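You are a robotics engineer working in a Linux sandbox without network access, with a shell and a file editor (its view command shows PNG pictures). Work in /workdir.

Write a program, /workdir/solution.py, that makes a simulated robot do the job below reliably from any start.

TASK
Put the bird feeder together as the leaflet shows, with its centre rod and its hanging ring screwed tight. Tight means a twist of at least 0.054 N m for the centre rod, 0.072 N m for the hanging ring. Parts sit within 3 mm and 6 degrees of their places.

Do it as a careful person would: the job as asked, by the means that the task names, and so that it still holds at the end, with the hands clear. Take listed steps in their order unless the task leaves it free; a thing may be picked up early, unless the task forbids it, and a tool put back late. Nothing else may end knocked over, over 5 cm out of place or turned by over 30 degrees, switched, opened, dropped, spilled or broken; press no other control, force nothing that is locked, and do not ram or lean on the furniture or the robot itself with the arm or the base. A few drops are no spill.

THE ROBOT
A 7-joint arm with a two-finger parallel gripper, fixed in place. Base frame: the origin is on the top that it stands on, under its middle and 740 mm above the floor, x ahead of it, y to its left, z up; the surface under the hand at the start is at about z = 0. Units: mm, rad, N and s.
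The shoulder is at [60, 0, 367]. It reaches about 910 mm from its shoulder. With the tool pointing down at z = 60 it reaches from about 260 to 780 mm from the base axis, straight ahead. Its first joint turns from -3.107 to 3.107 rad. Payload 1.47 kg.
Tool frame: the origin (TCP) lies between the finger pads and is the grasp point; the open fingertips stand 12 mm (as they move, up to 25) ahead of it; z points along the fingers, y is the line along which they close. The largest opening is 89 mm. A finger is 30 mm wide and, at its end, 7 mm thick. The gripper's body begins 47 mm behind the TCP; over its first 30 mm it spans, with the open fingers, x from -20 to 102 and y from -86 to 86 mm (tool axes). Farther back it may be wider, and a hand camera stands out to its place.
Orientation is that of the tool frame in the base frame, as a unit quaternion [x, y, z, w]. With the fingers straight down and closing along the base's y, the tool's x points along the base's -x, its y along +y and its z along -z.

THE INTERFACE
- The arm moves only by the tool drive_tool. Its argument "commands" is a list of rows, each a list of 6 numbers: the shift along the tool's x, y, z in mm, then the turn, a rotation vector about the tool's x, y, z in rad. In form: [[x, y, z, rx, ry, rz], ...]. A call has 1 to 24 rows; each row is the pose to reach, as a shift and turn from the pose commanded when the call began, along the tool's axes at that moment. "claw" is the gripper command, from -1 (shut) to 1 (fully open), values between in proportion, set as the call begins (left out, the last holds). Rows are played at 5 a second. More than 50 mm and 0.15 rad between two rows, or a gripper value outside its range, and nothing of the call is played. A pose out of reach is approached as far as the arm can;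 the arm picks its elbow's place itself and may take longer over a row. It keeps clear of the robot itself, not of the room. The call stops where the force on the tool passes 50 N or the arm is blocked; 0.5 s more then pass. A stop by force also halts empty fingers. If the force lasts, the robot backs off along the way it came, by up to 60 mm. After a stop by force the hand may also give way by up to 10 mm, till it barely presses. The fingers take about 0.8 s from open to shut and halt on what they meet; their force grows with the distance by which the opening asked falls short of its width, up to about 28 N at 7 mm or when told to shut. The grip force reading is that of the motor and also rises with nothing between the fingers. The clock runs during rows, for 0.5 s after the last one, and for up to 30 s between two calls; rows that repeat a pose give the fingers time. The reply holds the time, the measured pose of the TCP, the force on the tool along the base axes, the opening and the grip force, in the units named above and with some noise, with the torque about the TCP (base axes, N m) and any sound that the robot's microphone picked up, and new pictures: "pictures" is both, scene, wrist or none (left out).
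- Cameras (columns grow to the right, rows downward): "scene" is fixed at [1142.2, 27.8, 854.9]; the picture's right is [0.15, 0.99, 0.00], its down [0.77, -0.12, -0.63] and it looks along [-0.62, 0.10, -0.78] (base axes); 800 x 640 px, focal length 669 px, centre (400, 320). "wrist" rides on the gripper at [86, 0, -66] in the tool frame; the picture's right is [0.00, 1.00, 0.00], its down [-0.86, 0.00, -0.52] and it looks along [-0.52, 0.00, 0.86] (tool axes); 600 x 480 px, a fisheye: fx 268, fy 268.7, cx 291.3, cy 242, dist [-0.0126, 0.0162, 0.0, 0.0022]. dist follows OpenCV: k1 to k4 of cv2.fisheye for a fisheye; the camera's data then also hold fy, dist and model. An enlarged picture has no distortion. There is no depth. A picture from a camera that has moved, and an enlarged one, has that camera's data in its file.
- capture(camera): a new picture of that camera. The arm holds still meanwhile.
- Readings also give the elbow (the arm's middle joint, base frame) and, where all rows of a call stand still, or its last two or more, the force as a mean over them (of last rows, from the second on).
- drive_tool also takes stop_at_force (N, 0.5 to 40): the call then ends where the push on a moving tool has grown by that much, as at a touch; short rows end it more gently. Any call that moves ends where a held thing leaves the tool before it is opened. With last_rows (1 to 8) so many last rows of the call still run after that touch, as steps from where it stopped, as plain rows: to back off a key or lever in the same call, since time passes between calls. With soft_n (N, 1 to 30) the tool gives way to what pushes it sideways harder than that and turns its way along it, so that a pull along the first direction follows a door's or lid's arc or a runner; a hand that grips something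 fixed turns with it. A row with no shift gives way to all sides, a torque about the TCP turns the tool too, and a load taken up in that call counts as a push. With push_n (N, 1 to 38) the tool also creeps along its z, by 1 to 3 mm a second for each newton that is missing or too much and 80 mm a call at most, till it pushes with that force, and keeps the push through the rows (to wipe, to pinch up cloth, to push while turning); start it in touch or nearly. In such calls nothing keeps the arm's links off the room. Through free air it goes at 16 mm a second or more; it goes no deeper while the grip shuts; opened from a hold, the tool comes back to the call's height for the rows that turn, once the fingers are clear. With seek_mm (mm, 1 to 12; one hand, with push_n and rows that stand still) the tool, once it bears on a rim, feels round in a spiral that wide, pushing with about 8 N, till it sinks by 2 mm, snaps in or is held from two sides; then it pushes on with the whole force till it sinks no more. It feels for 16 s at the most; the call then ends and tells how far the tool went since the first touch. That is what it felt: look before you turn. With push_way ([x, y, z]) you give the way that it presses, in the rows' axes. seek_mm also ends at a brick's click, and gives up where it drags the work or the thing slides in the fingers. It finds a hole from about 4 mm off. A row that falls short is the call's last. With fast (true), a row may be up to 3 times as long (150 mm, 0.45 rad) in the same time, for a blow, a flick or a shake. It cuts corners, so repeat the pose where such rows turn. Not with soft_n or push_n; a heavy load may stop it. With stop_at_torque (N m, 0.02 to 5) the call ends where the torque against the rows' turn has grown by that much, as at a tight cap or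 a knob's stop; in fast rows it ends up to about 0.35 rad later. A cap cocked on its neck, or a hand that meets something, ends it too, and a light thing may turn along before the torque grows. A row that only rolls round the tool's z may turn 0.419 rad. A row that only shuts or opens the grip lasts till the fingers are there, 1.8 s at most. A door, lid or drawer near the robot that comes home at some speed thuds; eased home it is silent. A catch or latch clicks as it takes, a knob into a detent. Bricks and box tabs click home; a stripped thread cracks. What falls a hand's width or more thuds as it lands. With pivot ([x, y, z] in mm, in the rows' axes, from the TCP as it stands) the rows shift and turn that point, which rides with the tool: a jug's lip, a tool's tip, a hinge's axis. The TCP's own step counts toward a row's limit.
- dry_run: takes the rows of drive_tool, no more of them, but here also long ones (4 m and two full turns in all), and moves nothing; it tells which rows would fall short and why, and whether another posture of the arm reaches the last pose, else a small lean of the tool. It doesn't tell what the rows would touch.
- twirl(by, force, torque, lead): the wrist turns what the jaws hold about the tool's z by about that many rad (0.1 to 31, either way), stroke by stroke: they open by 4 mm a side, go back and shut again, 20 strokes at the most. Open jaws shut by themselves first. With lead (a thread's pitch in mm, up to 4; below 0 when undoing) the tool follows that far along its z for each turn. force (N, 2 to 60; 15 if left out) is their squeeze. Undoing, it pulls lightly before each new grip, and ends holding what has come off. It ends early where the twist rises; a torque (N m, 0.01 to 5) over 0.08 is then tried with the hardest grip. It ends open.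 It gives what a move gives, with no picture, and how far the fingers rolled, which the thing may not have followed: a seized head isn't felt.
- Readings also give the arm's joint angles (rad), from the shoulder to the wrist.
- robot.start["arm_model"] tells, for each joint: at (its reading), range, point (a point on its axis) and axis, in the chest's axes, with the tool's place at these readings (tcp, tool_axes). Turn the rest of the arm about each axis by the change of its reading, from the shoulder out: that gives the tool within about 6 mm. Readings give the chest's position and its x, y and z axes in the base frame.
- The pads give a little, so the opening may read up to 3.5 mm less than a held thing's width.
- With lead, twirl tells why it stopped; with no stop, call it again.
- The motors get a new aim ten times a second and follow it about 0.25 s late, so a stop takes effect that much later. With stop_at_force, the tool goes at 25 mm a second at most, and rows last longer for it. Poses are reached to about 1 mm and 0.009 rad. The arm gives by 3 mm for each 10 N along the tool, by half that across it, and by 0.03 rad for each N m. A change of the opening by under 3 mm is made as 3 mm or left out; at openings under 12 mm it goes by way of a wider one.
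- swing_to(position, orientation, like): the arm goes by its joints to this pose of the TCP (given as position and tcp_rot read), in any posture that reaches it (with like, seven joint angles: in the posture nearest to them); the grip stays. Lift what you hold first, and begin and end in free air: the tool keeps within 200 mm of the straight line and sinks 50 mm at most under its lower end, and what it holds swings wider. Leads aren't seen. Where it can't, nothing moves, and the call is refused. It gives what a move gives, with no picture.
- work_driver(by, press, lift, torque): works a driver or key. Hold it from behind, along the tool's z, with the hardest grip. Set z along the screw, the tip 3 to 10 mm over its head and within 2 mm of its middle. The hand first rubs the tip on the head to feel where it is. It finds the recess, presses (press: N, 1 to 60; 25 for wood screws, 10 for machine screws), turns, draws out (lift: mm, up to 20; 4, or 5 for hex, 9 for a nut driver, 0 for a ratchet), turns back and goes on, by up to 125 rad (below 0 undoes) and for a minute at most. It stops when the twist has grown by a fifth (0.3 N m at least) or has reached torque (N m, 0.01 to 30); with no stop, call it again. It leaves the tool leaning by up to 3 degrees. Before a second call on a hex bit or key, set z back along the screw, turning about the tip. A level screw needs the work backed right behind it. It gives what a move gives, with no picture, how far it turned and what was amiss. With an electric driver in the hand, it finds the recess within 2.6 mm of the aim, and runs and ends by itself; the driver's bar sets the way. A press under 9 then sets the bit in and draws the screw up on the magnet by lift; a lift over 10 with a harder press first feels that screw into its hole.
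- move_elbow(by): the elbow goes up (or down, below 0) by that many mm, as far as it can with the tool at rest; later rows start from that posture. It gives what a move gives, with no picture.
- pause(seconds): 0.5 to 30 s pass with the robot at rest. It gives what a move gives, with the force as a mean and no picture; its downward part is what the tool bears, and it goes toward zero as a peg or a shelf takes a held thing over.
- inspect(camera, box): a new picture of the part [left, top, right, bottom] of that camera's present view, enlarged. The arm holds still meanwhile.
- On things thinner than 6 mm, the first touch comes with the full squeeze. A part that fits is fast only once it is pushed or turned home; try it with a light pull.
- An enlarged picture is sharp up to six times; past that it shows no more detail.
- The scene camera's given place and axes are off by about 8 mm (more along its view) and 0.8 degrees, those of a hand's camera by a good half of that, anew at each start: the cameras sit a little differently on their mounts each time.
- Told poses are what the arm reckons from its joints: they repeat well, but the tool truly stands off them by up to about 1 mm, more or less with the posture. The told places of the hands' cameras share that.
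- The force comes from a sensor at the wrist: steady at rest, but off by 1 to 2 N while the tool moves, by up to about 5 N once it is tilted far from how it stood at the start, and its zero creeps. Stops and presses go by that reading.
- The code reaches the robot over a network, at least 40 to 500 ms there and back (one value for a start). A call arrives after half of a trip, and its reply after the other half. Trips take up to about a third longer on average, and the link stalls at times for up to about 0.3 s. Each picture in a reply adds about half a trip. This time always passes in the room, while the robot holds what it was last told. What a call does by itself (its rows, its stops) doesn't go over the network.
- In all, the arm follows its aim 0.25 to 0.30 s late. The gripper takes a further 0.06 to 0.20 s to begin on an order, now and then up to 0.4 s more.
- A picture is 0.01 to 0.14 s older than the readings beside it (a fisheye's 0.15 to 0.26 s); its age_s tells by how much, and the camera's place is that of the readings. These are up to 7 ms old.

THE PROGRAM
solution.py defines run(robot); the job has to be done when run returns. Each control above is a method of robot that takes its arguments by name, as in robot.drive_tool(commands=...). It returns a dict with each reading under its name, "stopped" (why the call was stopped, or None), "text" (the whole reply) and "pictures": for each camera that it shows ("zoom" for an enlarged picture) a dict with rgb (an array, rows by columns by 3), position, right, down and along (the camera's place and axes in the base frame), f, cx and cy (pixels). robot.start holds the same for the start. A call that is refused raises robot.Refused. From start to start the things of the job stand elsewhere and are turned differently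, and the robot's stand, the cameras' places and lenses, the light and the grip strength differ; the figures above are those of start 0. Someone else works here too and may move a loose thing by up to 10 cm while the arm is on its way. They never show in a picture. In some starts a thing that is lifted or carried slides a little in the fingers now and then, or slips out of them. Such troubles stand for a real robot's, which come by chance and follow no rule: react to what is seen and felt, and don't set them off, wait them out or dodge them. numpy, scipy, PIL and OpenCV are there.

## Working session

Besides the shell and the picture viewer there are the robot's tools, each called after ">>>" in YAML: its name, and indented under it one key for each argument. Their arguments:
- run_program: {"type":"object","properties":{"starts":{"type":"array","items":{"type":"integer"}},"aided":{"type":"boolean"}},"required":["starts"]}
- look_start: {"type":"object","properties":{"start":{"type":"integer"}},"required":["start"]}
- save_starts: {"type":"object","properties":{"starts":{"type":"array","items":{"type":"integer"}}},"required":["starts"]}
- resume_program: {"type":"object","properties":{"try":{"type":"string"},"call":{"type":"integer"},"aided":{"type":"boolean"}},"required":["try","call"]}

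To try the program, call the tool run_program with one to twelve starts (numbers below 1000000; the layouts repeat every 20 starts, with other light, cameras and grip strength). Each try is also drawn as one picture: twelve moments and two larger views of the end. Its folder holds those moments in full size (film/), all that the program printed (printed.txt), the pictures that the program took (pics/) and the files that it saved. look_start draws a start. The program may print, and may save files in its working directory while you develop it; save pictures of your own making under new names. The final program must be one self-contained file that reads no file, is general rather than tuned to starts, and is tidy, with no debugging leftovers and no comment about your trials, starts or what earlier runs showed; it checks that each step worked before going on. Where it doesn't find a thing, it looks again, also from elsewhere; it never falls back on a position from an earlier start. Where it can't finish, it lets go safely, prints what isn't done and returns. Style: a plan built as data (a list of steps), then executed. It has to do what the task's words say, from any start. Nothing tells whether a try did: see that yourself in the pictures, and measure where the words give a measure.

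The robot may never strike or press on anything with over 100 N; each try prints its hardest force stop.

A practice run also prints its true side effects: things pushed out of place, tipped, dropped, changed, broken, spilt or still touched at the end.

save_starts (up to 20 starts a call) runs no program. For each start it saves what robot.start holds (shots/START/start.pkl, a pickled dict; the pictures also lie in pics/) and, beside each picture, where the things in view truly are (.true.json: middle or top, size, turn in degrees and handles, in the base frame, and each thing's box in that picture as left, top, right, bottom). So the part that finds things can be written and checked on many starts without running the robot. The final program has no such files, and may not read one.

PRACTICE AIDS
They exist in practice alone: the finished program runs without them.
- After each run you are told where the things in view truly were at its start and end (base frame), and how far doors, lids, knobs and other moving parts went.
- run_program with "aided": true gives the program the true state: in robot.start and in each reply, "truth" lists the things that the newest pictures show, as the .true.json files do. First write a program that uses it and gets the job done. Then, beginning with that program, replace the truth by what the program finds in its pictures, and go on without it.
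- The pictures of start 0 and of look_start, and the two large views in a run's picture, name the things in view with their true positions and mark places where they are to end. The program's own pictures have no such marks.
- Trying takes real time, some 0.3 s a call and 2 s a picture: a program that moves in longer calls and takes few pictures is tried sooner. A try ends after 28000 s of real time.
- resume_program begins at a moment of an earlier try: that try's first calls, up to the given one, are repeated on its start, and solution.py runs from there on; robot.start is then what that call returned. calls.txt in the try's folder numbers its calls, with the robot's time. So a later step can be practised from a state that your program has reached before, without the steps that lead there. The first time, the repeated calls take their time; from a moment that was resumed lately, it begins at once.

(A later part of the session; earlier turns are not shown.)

```bash
cd /workdir; ls; wc -l src/*.py; cat build.sh; cat b
```

```text
b
build.sh
dev
pics
runs
shots
solution.py
src
src_v2
src_v3
start0
  292 src/a_geom.py
  324 src/b_shapes.py
  356 src/c_vision.py
  293 src/d_arm.py
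  310 src/e_sight.py
  148 src/f_planner.py
  301 src/g_job.py
   15 src/z_run.py
 2039 total
#!/bin/bash
# build.sh            -> final program;  build.sh dev [extra.py] -> with development hooks
cd /workdir
if [ "$1" = dev ]; then cat src/*.py dev/hook.py $2 > solution.py; else cat src/*.py | grep -v '^\s*dbg(' > solution.py; fi
python3 -m py_compile solution.py && wc -l solution.py; rm -rf __pycache__
#!/bin/bash
# ./b LAST [resume state]
cd /workdir; printf 'LAST = "%s"\nRESUME = "%s"\n' "$1" "${2:+/workdir/runs/$2}" > /tmp/cfg.py; ./build.sh dev "dev/x1.py /tmp/cfg.py"
```

```bash
cd /workdir; cat src/a_geom.py src/b_shapes.py
```

```text
"""Assembles the bird feeder in the order of its leaflet.

The hand camera is calibrated on the feeder base. Every part is found by fitting
its outline to pictures, measured again in the fingers, set in its place by
sight and touch, and checked there. Units: mm, rad, N. Poses are 4 x 4 matrices.
"""
import copy
import functools
import itertools
import operator
from dataclasses import dataclass, replace

import cv2
import numpy as np
from scipy.optimize import least_squares
from scipy.spatial import ConvexHull
from scipy.spatial.transform import Rotation

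rad = np.radians
norm = np.linalg.norm
inv = np.linalg.inv
score = operator.itemgetter(0)
UP = np.array([0.0, 0.0, 1.0])
QUARTERS = [k * np.pi / 2 for k in range(4)]


class Trouble(Exception):
    """A step did not work. The message says what was seen or felt; place, where a lost part was last."""

    def __init__(self, message, place=None):
        super().__init__(message)
        self.place = place


# ---------------------------------------------------------------- geometry

def turn(vector):
    return cv2.Rodrigues(np.array(vector, float))[0]


def turn_of(matrix):
    return Rotation.from_matrix(matrix[:3, :3]).as_rotvec()


def pose(position=(0, 0, 0), rotation=(0, 0, 0)):
    """A pose from a position and a rotation matrix or rotation vector."""
    result = np.eye(4)
    result[:3, :3] = rotation if np.ndim(rotation) == 2 else turn(rotation)
    result[:3, 3] = position
    return result


def spin(angle):
    return pose(rotation=(0, 0, angle))


def carry(frame, points):
    return np.asarray(points, float) @ frame[:3, :3].T + frame[:3, 3]


def shifted(frame, shift):
    return pose(frame[:3, 3] + shift, frame[:3, :3])


def raised(frame, height):
    return shifted(frame, height * UP)


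def heading(frame):
    return np.arctan2(frame[1, 0], frame[0, 0])


def lean(frame):
    """The angle between a frame's z and the vertical."""
    return np.arccos(np.clip(frame[2, 2], -1, 1))


def level(frame, height=0.0):
    """The frame set upright at a height."""
    return pose((*frame[:2, 3], height), (0, 0, heading(frame)))


def apart(a, b):
    return norm(a[:3, 3] - b[:3, 3])


def wrap(angle, period=2 * np.pi):
    return (angle + period / 2) % period - period / 2


def unit(vector):
    return vector / (norm(vector, axis=-1, keepdims=True) + 1e-12)


def around(axis, count):
    """Unit vectors evenly spread around an axis."""
    axis = unit(np.asarray(axis, float))
    first = unit(np.cross(axis, (0, 1, 0) if abs(axis[1]) < 0.9 else (1, 0, 0)))
    angles = np.arange(count) * 2 * np.pi / count
    return np.outer(np.cos(angles), first) + np.outer(np.sin(angles), np.cross(axis, first))


def along(a, b, step, margin=0.0):
    """Points on the line from a to b, a margin clear of its ends."""
    length = norm(b - a)
    margin = min(margin, length / 3)
    count = max(2, int(np.ceil((length - 2 * margin) / step)) + 1)
    return a + np.outer(np.linspace(margin, length - margin, count), unit(b - a))


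def corners(low, high):
    return np.array(list(itertools.product(*zip(low, high))), float)


def pointing_down(yaw, pitch=0.0, roll=0.0):
    """Tool axes with x along yaw; roll swings the fingers about that line, pitch toward it."""
    return turn((0, 0, yaw)) @ np.diag([1.0, -1, -1]) @ turn((roll, 0, 0)) @ turn((0, pitch, 0))


class Solid:
    """A convex lump: its bounding planes and points along its edges."""

    def __init__(self, vertices):
        hull = ConvexHull(vertices)
        self.planes = np.unique(hull.equations.round(5), axis=0)
        self.centre = (vertices.min(0) + vertices.max(0)) / 2
        self.radius = norm(vertices - self.centre, axis=1).max()
        self.vertices = vertices
        points = []
        for face, others in enumerate(hull.neighbors):
            for k, other in enumerate(others):
                if other > face and hull.equations[face, :3] @ hull.equations[other, :3] < 0.9999:
                    a, b = vertices[np.delete(hull.simplices[face], k)]
                    points.append(along(a, b, max(4.0, self.radius / 20)))
        self.points = np.unique(np.vstack(points).round(2), axis=0)

    def distance(self, points):
        return (points @ self.planes[:, :3].T + self.planes[:, 3]).max(1)

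    def hides(self, points, eye):
        depth = points @ self.planes[:, :3].T + self.planes[:, 3] + 0.2
        slope = (eye - points) @ self.planes[:, :3].T
        crossing = -depth / np.where(abs(slope) < 1e-9, 1e-9, slope)
        enters = np.where(slope < 0, crossing, 0).max(1)
        leaves = np.where(slope >= 0, crossing, 1).min(1)
        return np.maximum(enters, 0) < np.minimum(leaves, 1)


class Shape:
    """A rigid thing: convex lumps and the edges that show in a picture. Parts can lie on its floor."""

    def __init__(self, clear=False, floor=-np.inf):
        self.clear, self.floor = clear, floor
        self.solids, self.lines, self.circles, self.flanks = [], [], [], []

    def lump(self, vertices):
        self.solids.append(Solid(np.asarray(vertices, float)))

    def block(self, low, high, frame=np.eye(4), seen=True):
        points = carry(frame, corners(low, high))
        self.lump(points)
        if seen:
            self.lines += [(points[i], points[i | bit]) for i in range(8) for bit in (1, 2, 4) if not i & bit]

    def square(self, low, high, z, frame=np.eye(4)):
        points = carry(frame, corners((*low, z), (*high, z)))[[0, 2, 6, 4]]
        self.lines += list(zip(points, np.roll(points, 1, 0)))

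    def circle(self, centre, radius, axis=UP):
        self.circles.append((np.array(centre, float), radius, unit(np.array(axis, float))))

    def round(self, a, b, radius, radius_b=None, rims=(True, True)):
        """A cylinder or cone from a to b."""
        a, b = np.array(a, float), np.array(b, float)
        radius_b = radius if radius_b is None else radius_b
        ring = around(b - a, 16)
        self.lump(np.r_[a + radius * ring, b + radius_b * ring])
        self.flanks.append((a, b, radius, radius_b))
        for shown, centre, size in zip(rims, (a, b), (radius, radius_b)):
            if shown:
                self.circle(centre, size, b - a)

    def vertices(self):
        return np.vstack([solid.vertices for solid in self.solids])

    def centre(self):
        return (self.vertices.min(0) + self.vertices.max(0)) / 2

    def radius(self):
        return norm(self.vertices - self.centre, axis=1).max()

    def balls(self):
        return np.array([s.centre for s in self.solids]), np.array([s.radius for s in self.solids])

    def core(self):
        """Some points spread through the inside."""
        points = np.random.default_rng(0).uniform(self.vertices.min(0), self.vertices.max(0), (600, 3))
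        return points[np.min([solid.distance(points) for solid in self.solids], 0) < -0.7][:30]

    def outline(self, eye, step):
        """Points on the edges, with their directions, for an eye in the shape's frame."""
        lines = list(self.lines)
        for a, b, radius, radius_b in self.flanks:
            axis = unit(b - a)
            height = (eye - a) @ axis
            out = eye - a - height * axis
            cosine = (radius + (radius_b - radius) * height / norm(b - a)) / (norm(out) + 1e-9)
            if abs(cosine) < 1:
                for side in (-1, 1):
                    way = cosine * unit(out) + side * np.sqrt(1 - cosine ** 2) * np.cross(axis, unit(out))
                    lines.append((a + radius * way, b + radius_b * way))
        points = [along(a, b, step, 1.0) for a, b in lines]
        ways = [np.tile(unit(b - a), (len(p), 1)) for (a, b), p in zip(lines, points)]
        for centre, radius, axis in self.circles:
            ring = around(axis, max(12, int(2 * np.pi * radius / step)))
            points.append(centre + radius * ring)
            ways.append(np.cross(axis, ring))
        return np.vstack(points), np.vstack(ways)

    def hides(self, points, eye):
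        """Which points the shape hides from an eye, all in its own frame."""
        hidden = np.zeros(len(points), bool)
        sight = unit(points - eye)
        for solid in self.solids:
            near = ~hidden & (norm(np.cross(sight, solid.centre - eye), axis=1) < solid.radius)
            if near.any():
                hidden[near] = solid.hides(points[near], eye)
        return hidden


@dataclass
class Body:
    shape: Shape
    pose: np.ndarray

    @property
    def centre(self):
        return carry(self.pose, self.shape.centre)

    @property
    def vertices(self):
        return carry(self.pose, self.shape.vertices)

    def hides(self, points, eye):
        back = inv(self.pose)
        return self.shape.hides(carry(back, points), carry(back, eye))

    def distance(self, points):
        local = carry(inv(self.pose), points)
        return np.min([solid.distance(local) for solid in self.shape.solids], 0)


class Group(Shape):
    """Several bodies that are looked for as one, in the frame of the first."""

    def __init__(self, bodies):
        super().__init__()
        self.members = [Body(body.shape, inv(bodies[0].pose) @ body.pose) for body in bodies]
        self.vertices = np.vstack([member.vertices for member in self.members])

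    def outline(self, eye, step):
        lines = [(member.pose, *member.shape.outline(carry(inv(member.pose), eye), step)) for member in self.members]
        return (np.vstack([carry(at, points) for at, points, _ in lines]),
                np.vstack([ways @ at[:3, :3].T for at, _, ways in lines]))

    def hides(self, points, eye):
        return np.any([member.hides(points, eye) for member in self.members if not member.shape.clear], 0)


def gap_between(a, b, limit):
    """The room between two bodies, counted up to a limit."""
    if norm(a.centre - b.centre) - a.shape.radius - b.shape.radius > limit:
        return limit
    there = inv(b.pose) @ a.pose
    back = inv(there)
    (centres_a, radii_a), (centres_b, radii_b) = a.shape.balls, b.shape.balls
    rough = norm(carry(there, centres_a)[:, None] - centres_b, axis=2) - radii_a[:, None] - radii_b
    for i, j in zip(*np.nonzero(rough < limit)):
        one, other = a.shape.solids[i], b.shape.solids[j]
        if other.distance(carry(there, one.centre[None]))[0] - one.radius > limit:
            continue
        if one.distance(carry(back, other.centre[None]))[0] - other.radius > limit:
            continue
        limit = min(limit, other.distance(carry(there, one.points)).min(),
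                    one.distance(carry(back, other.points)).min())
    return limit


# ---------------------------------------------------------------- the things
# A part's frame lies in the middle of its foot, with z up as it stands in the feeder.

TRAY_FLOOR, TRAY_RIM = 4.0, 11.0
SOCKET, SOCKET_TOP, BASE_FLOOR = 40.0, 26.0, 8.0
LEDGE, LEDGE_TOP, PIN = 83.0, 22.0, 28.0
STUD_TOP, ROD_FOOT = 24.0, 14.0
WIDEST = 89.0


def base_shape():
    shape = Shape(floor=BASE_FLOOR)
    shape.block((-73, -73, 0), (73, 73, BASE_FLOOR), seen=False)
    for side in map(spin, QUARTERS):
        shape.block((72, -73, 0), (75, 73, 26), side, seen=False)
        shape.block((74, -38, 0), (91, 38, LEDGE_TOP), side)
        shape.block((SOCKET - 11.3, SOCKET - 11.3, BASE_FLOOR - 1), (SOCKET + 11.3, SOCKET + 11.3, SOCKET_TOP), side)
        shape.square((SOCKET - 9.3,) * 2, (SOCKET + 9.3,) * 2, SOCKET_TOP, side)
        for y in (-PIN, PIN):
            shape.circle(carry(side, (LEDGE, y, LEDGE_TOP)), 3.4)
    shape.round((0, 0, BASE_FLOOR), (0, 0, ROD_FOOT), 5, rims=(False, True))
    shape.round((0, 0, ROD_FOOT), (0, 0, STUD_TOP - 1), 3, rims=(False, False))
    shape.circle((0, 0, STUD_TOP), 2)
    return shape


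def rod_shape():
    shape = Shape()
    shape.round((0, 0, 0), (0, 0, 147), 5)
    shape.round((0, 0, 149), (0, 0, 159), 3, rims=(True, False))
    shape.circle((0, 0, 160), 2.0)
    return shape


def funnel_shape(radius, brim, neck, shoulder, top):
    shape = Shape()
    shape.round((0, 0, 0), (0, 0, brim), radius, rims=(True, False))
    shape.round((0, 0, brim), (0, 0, shoulder), radius, neck)
    shape.round((0, 0, shoulder), (0, 0, top), neck, rims=(False, True))
    shape.circle((0, 0, top), 5.6)
    return shape


def post_shape():
    shape = Shape()
    shape.block((-4.2, -4.2, 0), (4.2, 4.2, 100), seen=False)
    for side in map(spin, QUARTERS):
        shape.block((2.2, 2.2, 0), (7.9, 7.9, 100), side, seen=False)
        path = carry(side, [(7.9, 2.2, 0), (7.9, 7.9, 0), (2.2, 7.9, 0)])
        shape.lines += [(point, point + 100 * UP) for point in path]
        shape.lines += [(path[k] + z * UP, path[k + 1] + z * UP) for k in (0, 1) for z in (0, 100)]
        for z in (0, 100):
            notch = carry(side, [(7.9, 2.2, z), (4.2, 2.2, z), (4.2, -2.2, z), (7.9, -2.2, z)])
            shape.lines += list(zip(notch, notch[1:]))
    return shape


def pane_shape():
    shape = Shape(clear=True)
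    shape.block((-35.5, -1.5, 0), (35.5, 1.5, 80))
    return shape


def perch_shape():
    shape = Shape()
    shape.round((-43, 0, 36), (43, 0, 36), 6, rims=(False, False))
    for side in (-1, 1):
        shape.circle((side * 44, 0, 36), 5, (1, 0, 0))
        shape.round((side * PIN, 0, 0), (side * PIN, 0, 31), 3, rims=(True, False))
    return shape


def frame_shape():
    shape = Shape()
    shape.block((-52.3, -52.3, 0), (52.3, 52.3, 11.5))
    shape.round((0, 0, 11.5), (0, 0, 23), 10.7, rims=(False, True))
    shape.circle((0, 0, 23), 5.6)
    for side in map(spin, QUARTERS):
        shape.square((5, 5), (32.6, 32.6), 11.5, side)
    return shape


def washer_shape():
    shape = Shape()
    shape.round((0, 0, 0), (0, 0, 7), 15.45)
    shape.circle((0, 0, 7), 6.3)
    return shape


def ring_shape():
    shape = Shape()
    shape.round((0, 0, 0), (0, 0, 13), 11.9)
    shape.round((0, 0, 13), (0, 0, 16), 11.9, 8.8, rims=(False, True))
    loop = (0, 0, 28) + 13.1 * around((0, 1, 0), 14)
    for a, b in zip(loop, np.roll(loop, 1, 0)):
        shape.round(a, b, 2.8, rims=(False, False))
    return shape


def tray_shape(low, high):
    shape = Shape(floor=TRAY_FLOOR)
    (x0, y0), (x1, y1) = low, high
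    shape.block((x0, y0, 0), (x1, y1, TRAY_FLOOR), seen=False)
    for a, b in (((x0, y0), (x1, y0 + 4)), ((x0, y1 - 4), (x1, y1)), ((x0, y0), (x0 + 4, y1)), ((x1 - 4, y0), (x1, y1))):
        shape.block((*a, 0), (*b, TRAY_RIM), seen=False)
    for x in (x0, x1):
        shape.lines.append((np.array([x, y0 + 12, TRAY_RIM]), np.array([x, y1 - 12, TRAY_RIM])))
    for y in (y0, y1):
        shape.lines.append((np.array([x0 + 12, y, TRAY_RIM]), np.array([x1 - 12, y, TRAY_RIM])))
    return shape


HOLDERS = {
    "rod": [pose((193.5, 0, TRAY_FLOOR))],
    "post": [pose((48 * k, 0, TRAY_FLOOR)) for k in range(4)],
    "pane": [pose((167.6, 73.6 + 47 * k, TRAY_FLOOR)) for k in range(4)],
    "perch": [pose((29.9, 73.6 + 47 * k, TRAY_FLOOR)) for k in range(4)],
}
HOLDER_DEPTH = {"rod": 25.0, "post": 12.0, "pane": 14.0, "perch": 14.0}


def rack_shape():
    """The tray with the holders; its frame lies in the first post's holder."""
    shape = tray_shape((-31.2, -49.7), (225.8, 246))
    for kind, half in (("post", (11, 11)), ("pane", (39, 5)), ("perch", (37.9, 7.8))):
        for holder in HOLDERS[kind]:
            shape.block((-half[0], -half[1], -1), (*half, HOLDER_DEPTH[kind]), holder)
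    foot = HOLDERS["rod"][0][:3, 3]
    shape.round(foot, foot + HOLDER_DEPTH["rod"] * UP, 8.7)
    return shape


def leaflet_shape():
    """The standing leaflet; its frame lies in the middle of its lower edge."""
    shape = Shape()
    foot, top, back = (np.array([[-208.0, y, z], [208.0, y, z]]) for y, z in ((0, 0), (140, 267), (200, 0)))
    shape.lump(np.r_[foot, top, top + (0, 4, 0), back])
    shape.lines += [(foot[0], foot[1]), (foot[0], top[0]), (foot[1], top[1]), (top[0], top[1])]
    sheet = pose((0, -1, 0), (np.arctan2(267, 140), 0, 0))
    shape.square((-186, 196), (-110, 240), 0, sheet)
    shape.square((122, 19), (182, 79), 0, sheet)
    return shape


def stand_shape():
    """The robot's own stand and column, in the base frame."""
    shape = Shape()
    shape.block((-155, -131, 68), (137.5, 217, 101.5), seen=False)
    shape.round((0, 0, 0), (0, 0, 68), 113, rims=(False, False))
    shape.round((60, 0, 102), (60, 0, 420), 60, rims=(False, False))
    return shape


def mast_shape():
    shape = Shape()
    shape.round((-108, 172, 102), (-108, 172, 1000), 30)
    return shape


def fingertip(opening):
    """How far the fingertips stand ahead of the TCP: they swing on links."""
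    return np.sqrt(55.0 ** 2 - (opening / 2 - 9) ** 2) - 30.0


@functools.lru_cache(None)
def hand_shape(opening, camera=True):
    shape = Shape()
    tip, inner = fingertip(opening), opening / 2
    for side in (spin(0), spin(np.pi)):
        rim = [(x * sign, z) for sign in (-1, 1) for x, z in ((15.5, tip - 39), (15.5, tip - 3), (12.5, tip))]
        shape.lump(carry(side, [(x, y, z) for x, z in rim for y in (inner, inner + 7)]))
        shape.block((-8.5, inner + 6, tip - 42), (8.5, inner + 13.5, tip - 8), side, seen=False)
        links = [(inner + 6, tip - 40), (inner + 20, tip - 40), (min(inner + 52, 87), tip - 62),
                 (min(inner + 52, 87), tip - 82), (45, -85), (12, -46)]
        shape.lump(carry(side, [(x, y, z) for y, z in links for x in (-14, 14)]))
    shape.lump(np.r_[corners((-25, -51, -47), (25, 51, -46)), corners((-37, -51, -150), (37, 51, -149))])
    shape.block((-57, -16, -120), (-30, 16, -78), seen=False)
    if camera:
        shape.lump([(x, y, z) for x, z in ((30, -128), (30, -110), (85, -95), (80, -86)) for y in (-6, 6)])
        shape.lump([(x, y, z) for x, z in ((73, -76), (95, -64), (108, -86), (86, -99)) for y in (-14, 14)])
    return shape


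SHAPES = {
    "base": base_shape(), "rod": rod_shape(), "cone": funnel_shape(27, 2.5, 9.5, 20.5, 34), "post": post_shape(),
    "pane": pane_shape(), "perch": perch_shape(), "frame": frame_shape(), "roof": funnel_shape(77.8, 2, 12.8, 22, 40),
    "washer": washer_shape(), "ring": ring_shape(), "rack": rack_shape(), "tray": tray_shape((-128.5, -148.5), (128.5, 148.5)),
    "leaflet": leaflet_shape(), "stand": stand_shape(), "mast": mast_shape(),
}


# Red and blue against green, and the brightness, as logarithms counted from the table's: usual values and spread.
COLOURS = {
    "base": ((-0.42, -0.4, 0), (0.2, 0.16, 9)), "frame": ((-0.32, -0.33, -0.45), (0.13, 0.13, 0.5)),
    "cone": ((0.26, -1.0, -0.1), (0.1, 0.3, 0.6)), "ring": ((0.34, -0.95, -0.45), (0.12, 0.35, 0.6)),
    "post": ((0.43, -0.39, -0.55), (0.09, 0.1, 0.45)), "roof": ((0.67, -0.63, -0.5), (0.15, 0.16, 0.7)),
    "perch": ((0.26, -0.37, -0.1), (0.06, 0.08, 0.4)), "washer": ((0.07, -0.02, -1.05), (0.1, 0.13, 0.3)),
    "rod": ((0.08, -0.12, -0.3), (0.13, 0.18, 0.5)), "pane": ((0, -0.04, -0.05), (0.06, 0.09, 0.35)),
}


# ---------------------------------------------------------------- grips and the plan

@dataclass(eq=False)
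class Grip:
    """The tool's pose and the point between the pads, in the part's frame; and the part's width there."""
    tool: np.ndarray
    point: tuple
    width: float
    cost: float = 0.0

    @property
    def opening(self):
        return min(self.width + 10, WIDEST)


def grips(point, width, yaws=(0,), pitches=(0,), rolls=(0,), pad=(0, 6), aside=0.0, cost=0.0):
    """Grips that put a point of the part on a point of the pads; angles in degrees.

    pad tells how far that point lies toward the pads' low corner, and behind their tips.
    aside moves the grip toward the side that the hand leans to.
    """
    made = []
    for yaw, pitch, roll in itertools.product(yaws, pitches, rolls):
        axes = pointing_down(*rad([yaw, pitch, roll]))
        place = np.array(point) - axes @ (-pad[0] * np.sign(pitch), 0, fingertip(width) - pad[1])
        tool = pose(place - aside * unit(axes[:, 2] * (1, 1, 0)), axes)
        made.append(Grip(tool, point, width, cost + (abs(pitch) + abs(roll)) / 30 + 0.1 * (pitch < 0)))
    return made


def either(*angles):
    return [sign * angle for angle in angles for sign in (1, -1)]


@dataclass
class Kind:
    """How a kind of part is handled: the turns that leave it the same, its tilts at rest, its grips.

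    The first grip of a part that is screwed lies along its axis. A part that is the same
    upside down has its length given. On a soft part the fingers close only as far as shut.
    """
    turns: list
    tilts: tuple
    grips: list
    length: float = 0.0
    shut: float = 0.0

    def symmetries(self):
        ends = [np.eye(4), pose(self.length * UP, (np.pi, 0, 0))] if self.length else [np.eye(4)]
        return [end @ spin(angle) for end in ends for angle in self.turns]


ANY_TURN = list(np.arange(24) * np.pi / 12)
LEANING = either(15, 25, 33, 40, 48)
KINDS = {
    "rod": Kind(ANY_TURN, (0, 90), [
        *grips((0, 0, 135), 10, pad=(0, 12)),
        *grips((0, 0, 132), 10, pitches=LEANING, pad=(0, 11)),
        *grips((0, 0, 105), 10, pitches=either(45, 60), pad=(-11, 4)),
        *grips((0, 0, 80), 10, pitches=either(90), pad=(0, 3.5))]),
    "cone": Kind(ANY_TURN, (0, 119), [
        *grips((0, 0, 28), 19, pitches=(0, *either(15, 28, 38, 44, 52, 58)), pad=(7.5, 4)),
        *grips((0, 0, 28), 19, pitches=either(75, 90), pad=(8.5, 4))]),
    "post": Kind(QUARTERS, (0, 90), [
        *grips((0, 0, 90), 15.8, pad=(0, 10)),
        *grips((0, 0, 88), 15.8, pitches=LEANING, pad=(6, 8)),
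        *grips((0, 0, 72), 15.8, pitches=either(40, 50, 60), pad=(-11, 6)),
        *grips((0, 0, 50), 15.8, pitches=either(90), pad=(0, 5))], length=100),
    "pane": Kind([0, np.pi], (0, 90), [
        *grips((0, 0, 72), 3, pitches=either(33, 40, 48), pad=(4, 7)),
        *grips((0, 0, 73), 3, pitches=either(20, 26, 33), pad=(4, 7), aside=10, cost=0.5),
        *grips((0, 0, 74), 3, pitches=either(15), pad=(4, 6), aside=14, cost=1.2),
        *grips((0, 0, 58), 71, yaws=(90,), pitches=either(45, 55), pad=(-13.7, 2)),
        *grips((0, 0, 40), 71, yaws=(90,), pitches=either(90), pad=(0, 0.6))], length=80),
    "perch": Kind([0, np.pi], (0, 85), [
        *grips((0, 0, 36), 12, pitches=(0, *either(15, 30)), rolls=(0, *either(14, 20, 26)), pad=(6, 8)),
        *grips((PIN, 0, 21.5), 6, yaws=either(90), pitches=either(45), pad=(-12.2, 3.3)),
        *grips((0, 0, 36), 12, rolls=either(75, 85, 95, 105), pad=(0, 4.5)),
        *grips((PIN, 0, 13), 6, yaws=either(90), pitches=either(85, 95, 105), pad=(0, 2.5), cost=0.5)]),
    "frame": Kind(QUARTERS, (0,), grips((0, 0, 18), 21.4, yaws=range(0, 90, 15), pitches=(0, *LEANING), pad=(10.5, 4.2))),
    "roof": Kind(ANY_TURN, (0,), grips((0, 0, 31), 25.6, pitches=(0, *LEANING), pad=(8, 5))),
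    "washer": Kind(ANY_TURN, (0,), grips((0, 0, 5), 30.9, pitches=(0, *LEANING), pad=(9.5, 2.6)), length=7, shut=29),
    "ring": Kind([0, np.pi], (0, 108), [
        *grips((0, 0, 30), 5.6, pad=(0, 11)),
        *grips((0, 0, 31), 5.6, pitches=LEANING, pad=(4, 8)),
        *grips((0, 0, 8), 23.8, yaws=either(0, 15), pitches=(0, *LEANING), pad=(10, 4), cost=1),
        *grips((0, 0, 28), 31.8, yaws=(90,), pitches=(0, *LEANING), pad=(4, 6), cost=1),
        *grips((0, 0, 28), 31.8, yaws=(90,), pitches=either(52, 60), pad=(-11.5, 3.5), cost=1),
        *grips((0, 0, 28), 31.8, yaws=(90,), pitches=either(100), pad=(0, 3.5))]),
}


@dataclass(eq=False)
class Step:
    """A part goes to its seat in the base's frame, down through a mouth at that height.

    The last mm of the way, as many as thread says, are screwed; twist is the least that counts as tight.
    """
    name: str
    seat: np.ndarray
    mouth: float
    thread: float = 0.0
    twist: float = 0.0


def on_each_side(kind, seat, mouth):
    return [Step(f"{kind} {k}", spin(QUARTERS[side]) @ seat, mouth) for k, side in enumerate((0, 2, 1, 3), 1)]


ROD_TOP = ROD_FOOT + 160
PLAN = [
    Step("rod 1", pose((0, 0, ROD_FOOT)), STUD_TOP, thread=4, twist=0.054),
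    Step("cone", pose((0, 0, BASE_FLOOR)), ROD_TOP),
    *on_each_side("post", pose((SOCKET, SOCKET, BASE_FLOOR)), SOCKET_TOP),
    *on_each_side("pane", pose((0, SOCKET, SOCKET_TOP)), BASE_FLOOR + 100),
    *on_each_side("perch", pose((0, LEDGE, 8)), LEDGE_TOP),
    Step("frame", pose((0, 0, 101)), ROD_TOP),
    Step("roof", pose((0, 0, 116)), ROD_TOP),
    Step("washer", pose((0, 0, 156)), ROD_TOP),
    Step("ring", pose((0, 0, 163)), ROD_TOP, thread=7, twist=0.072),
]
```

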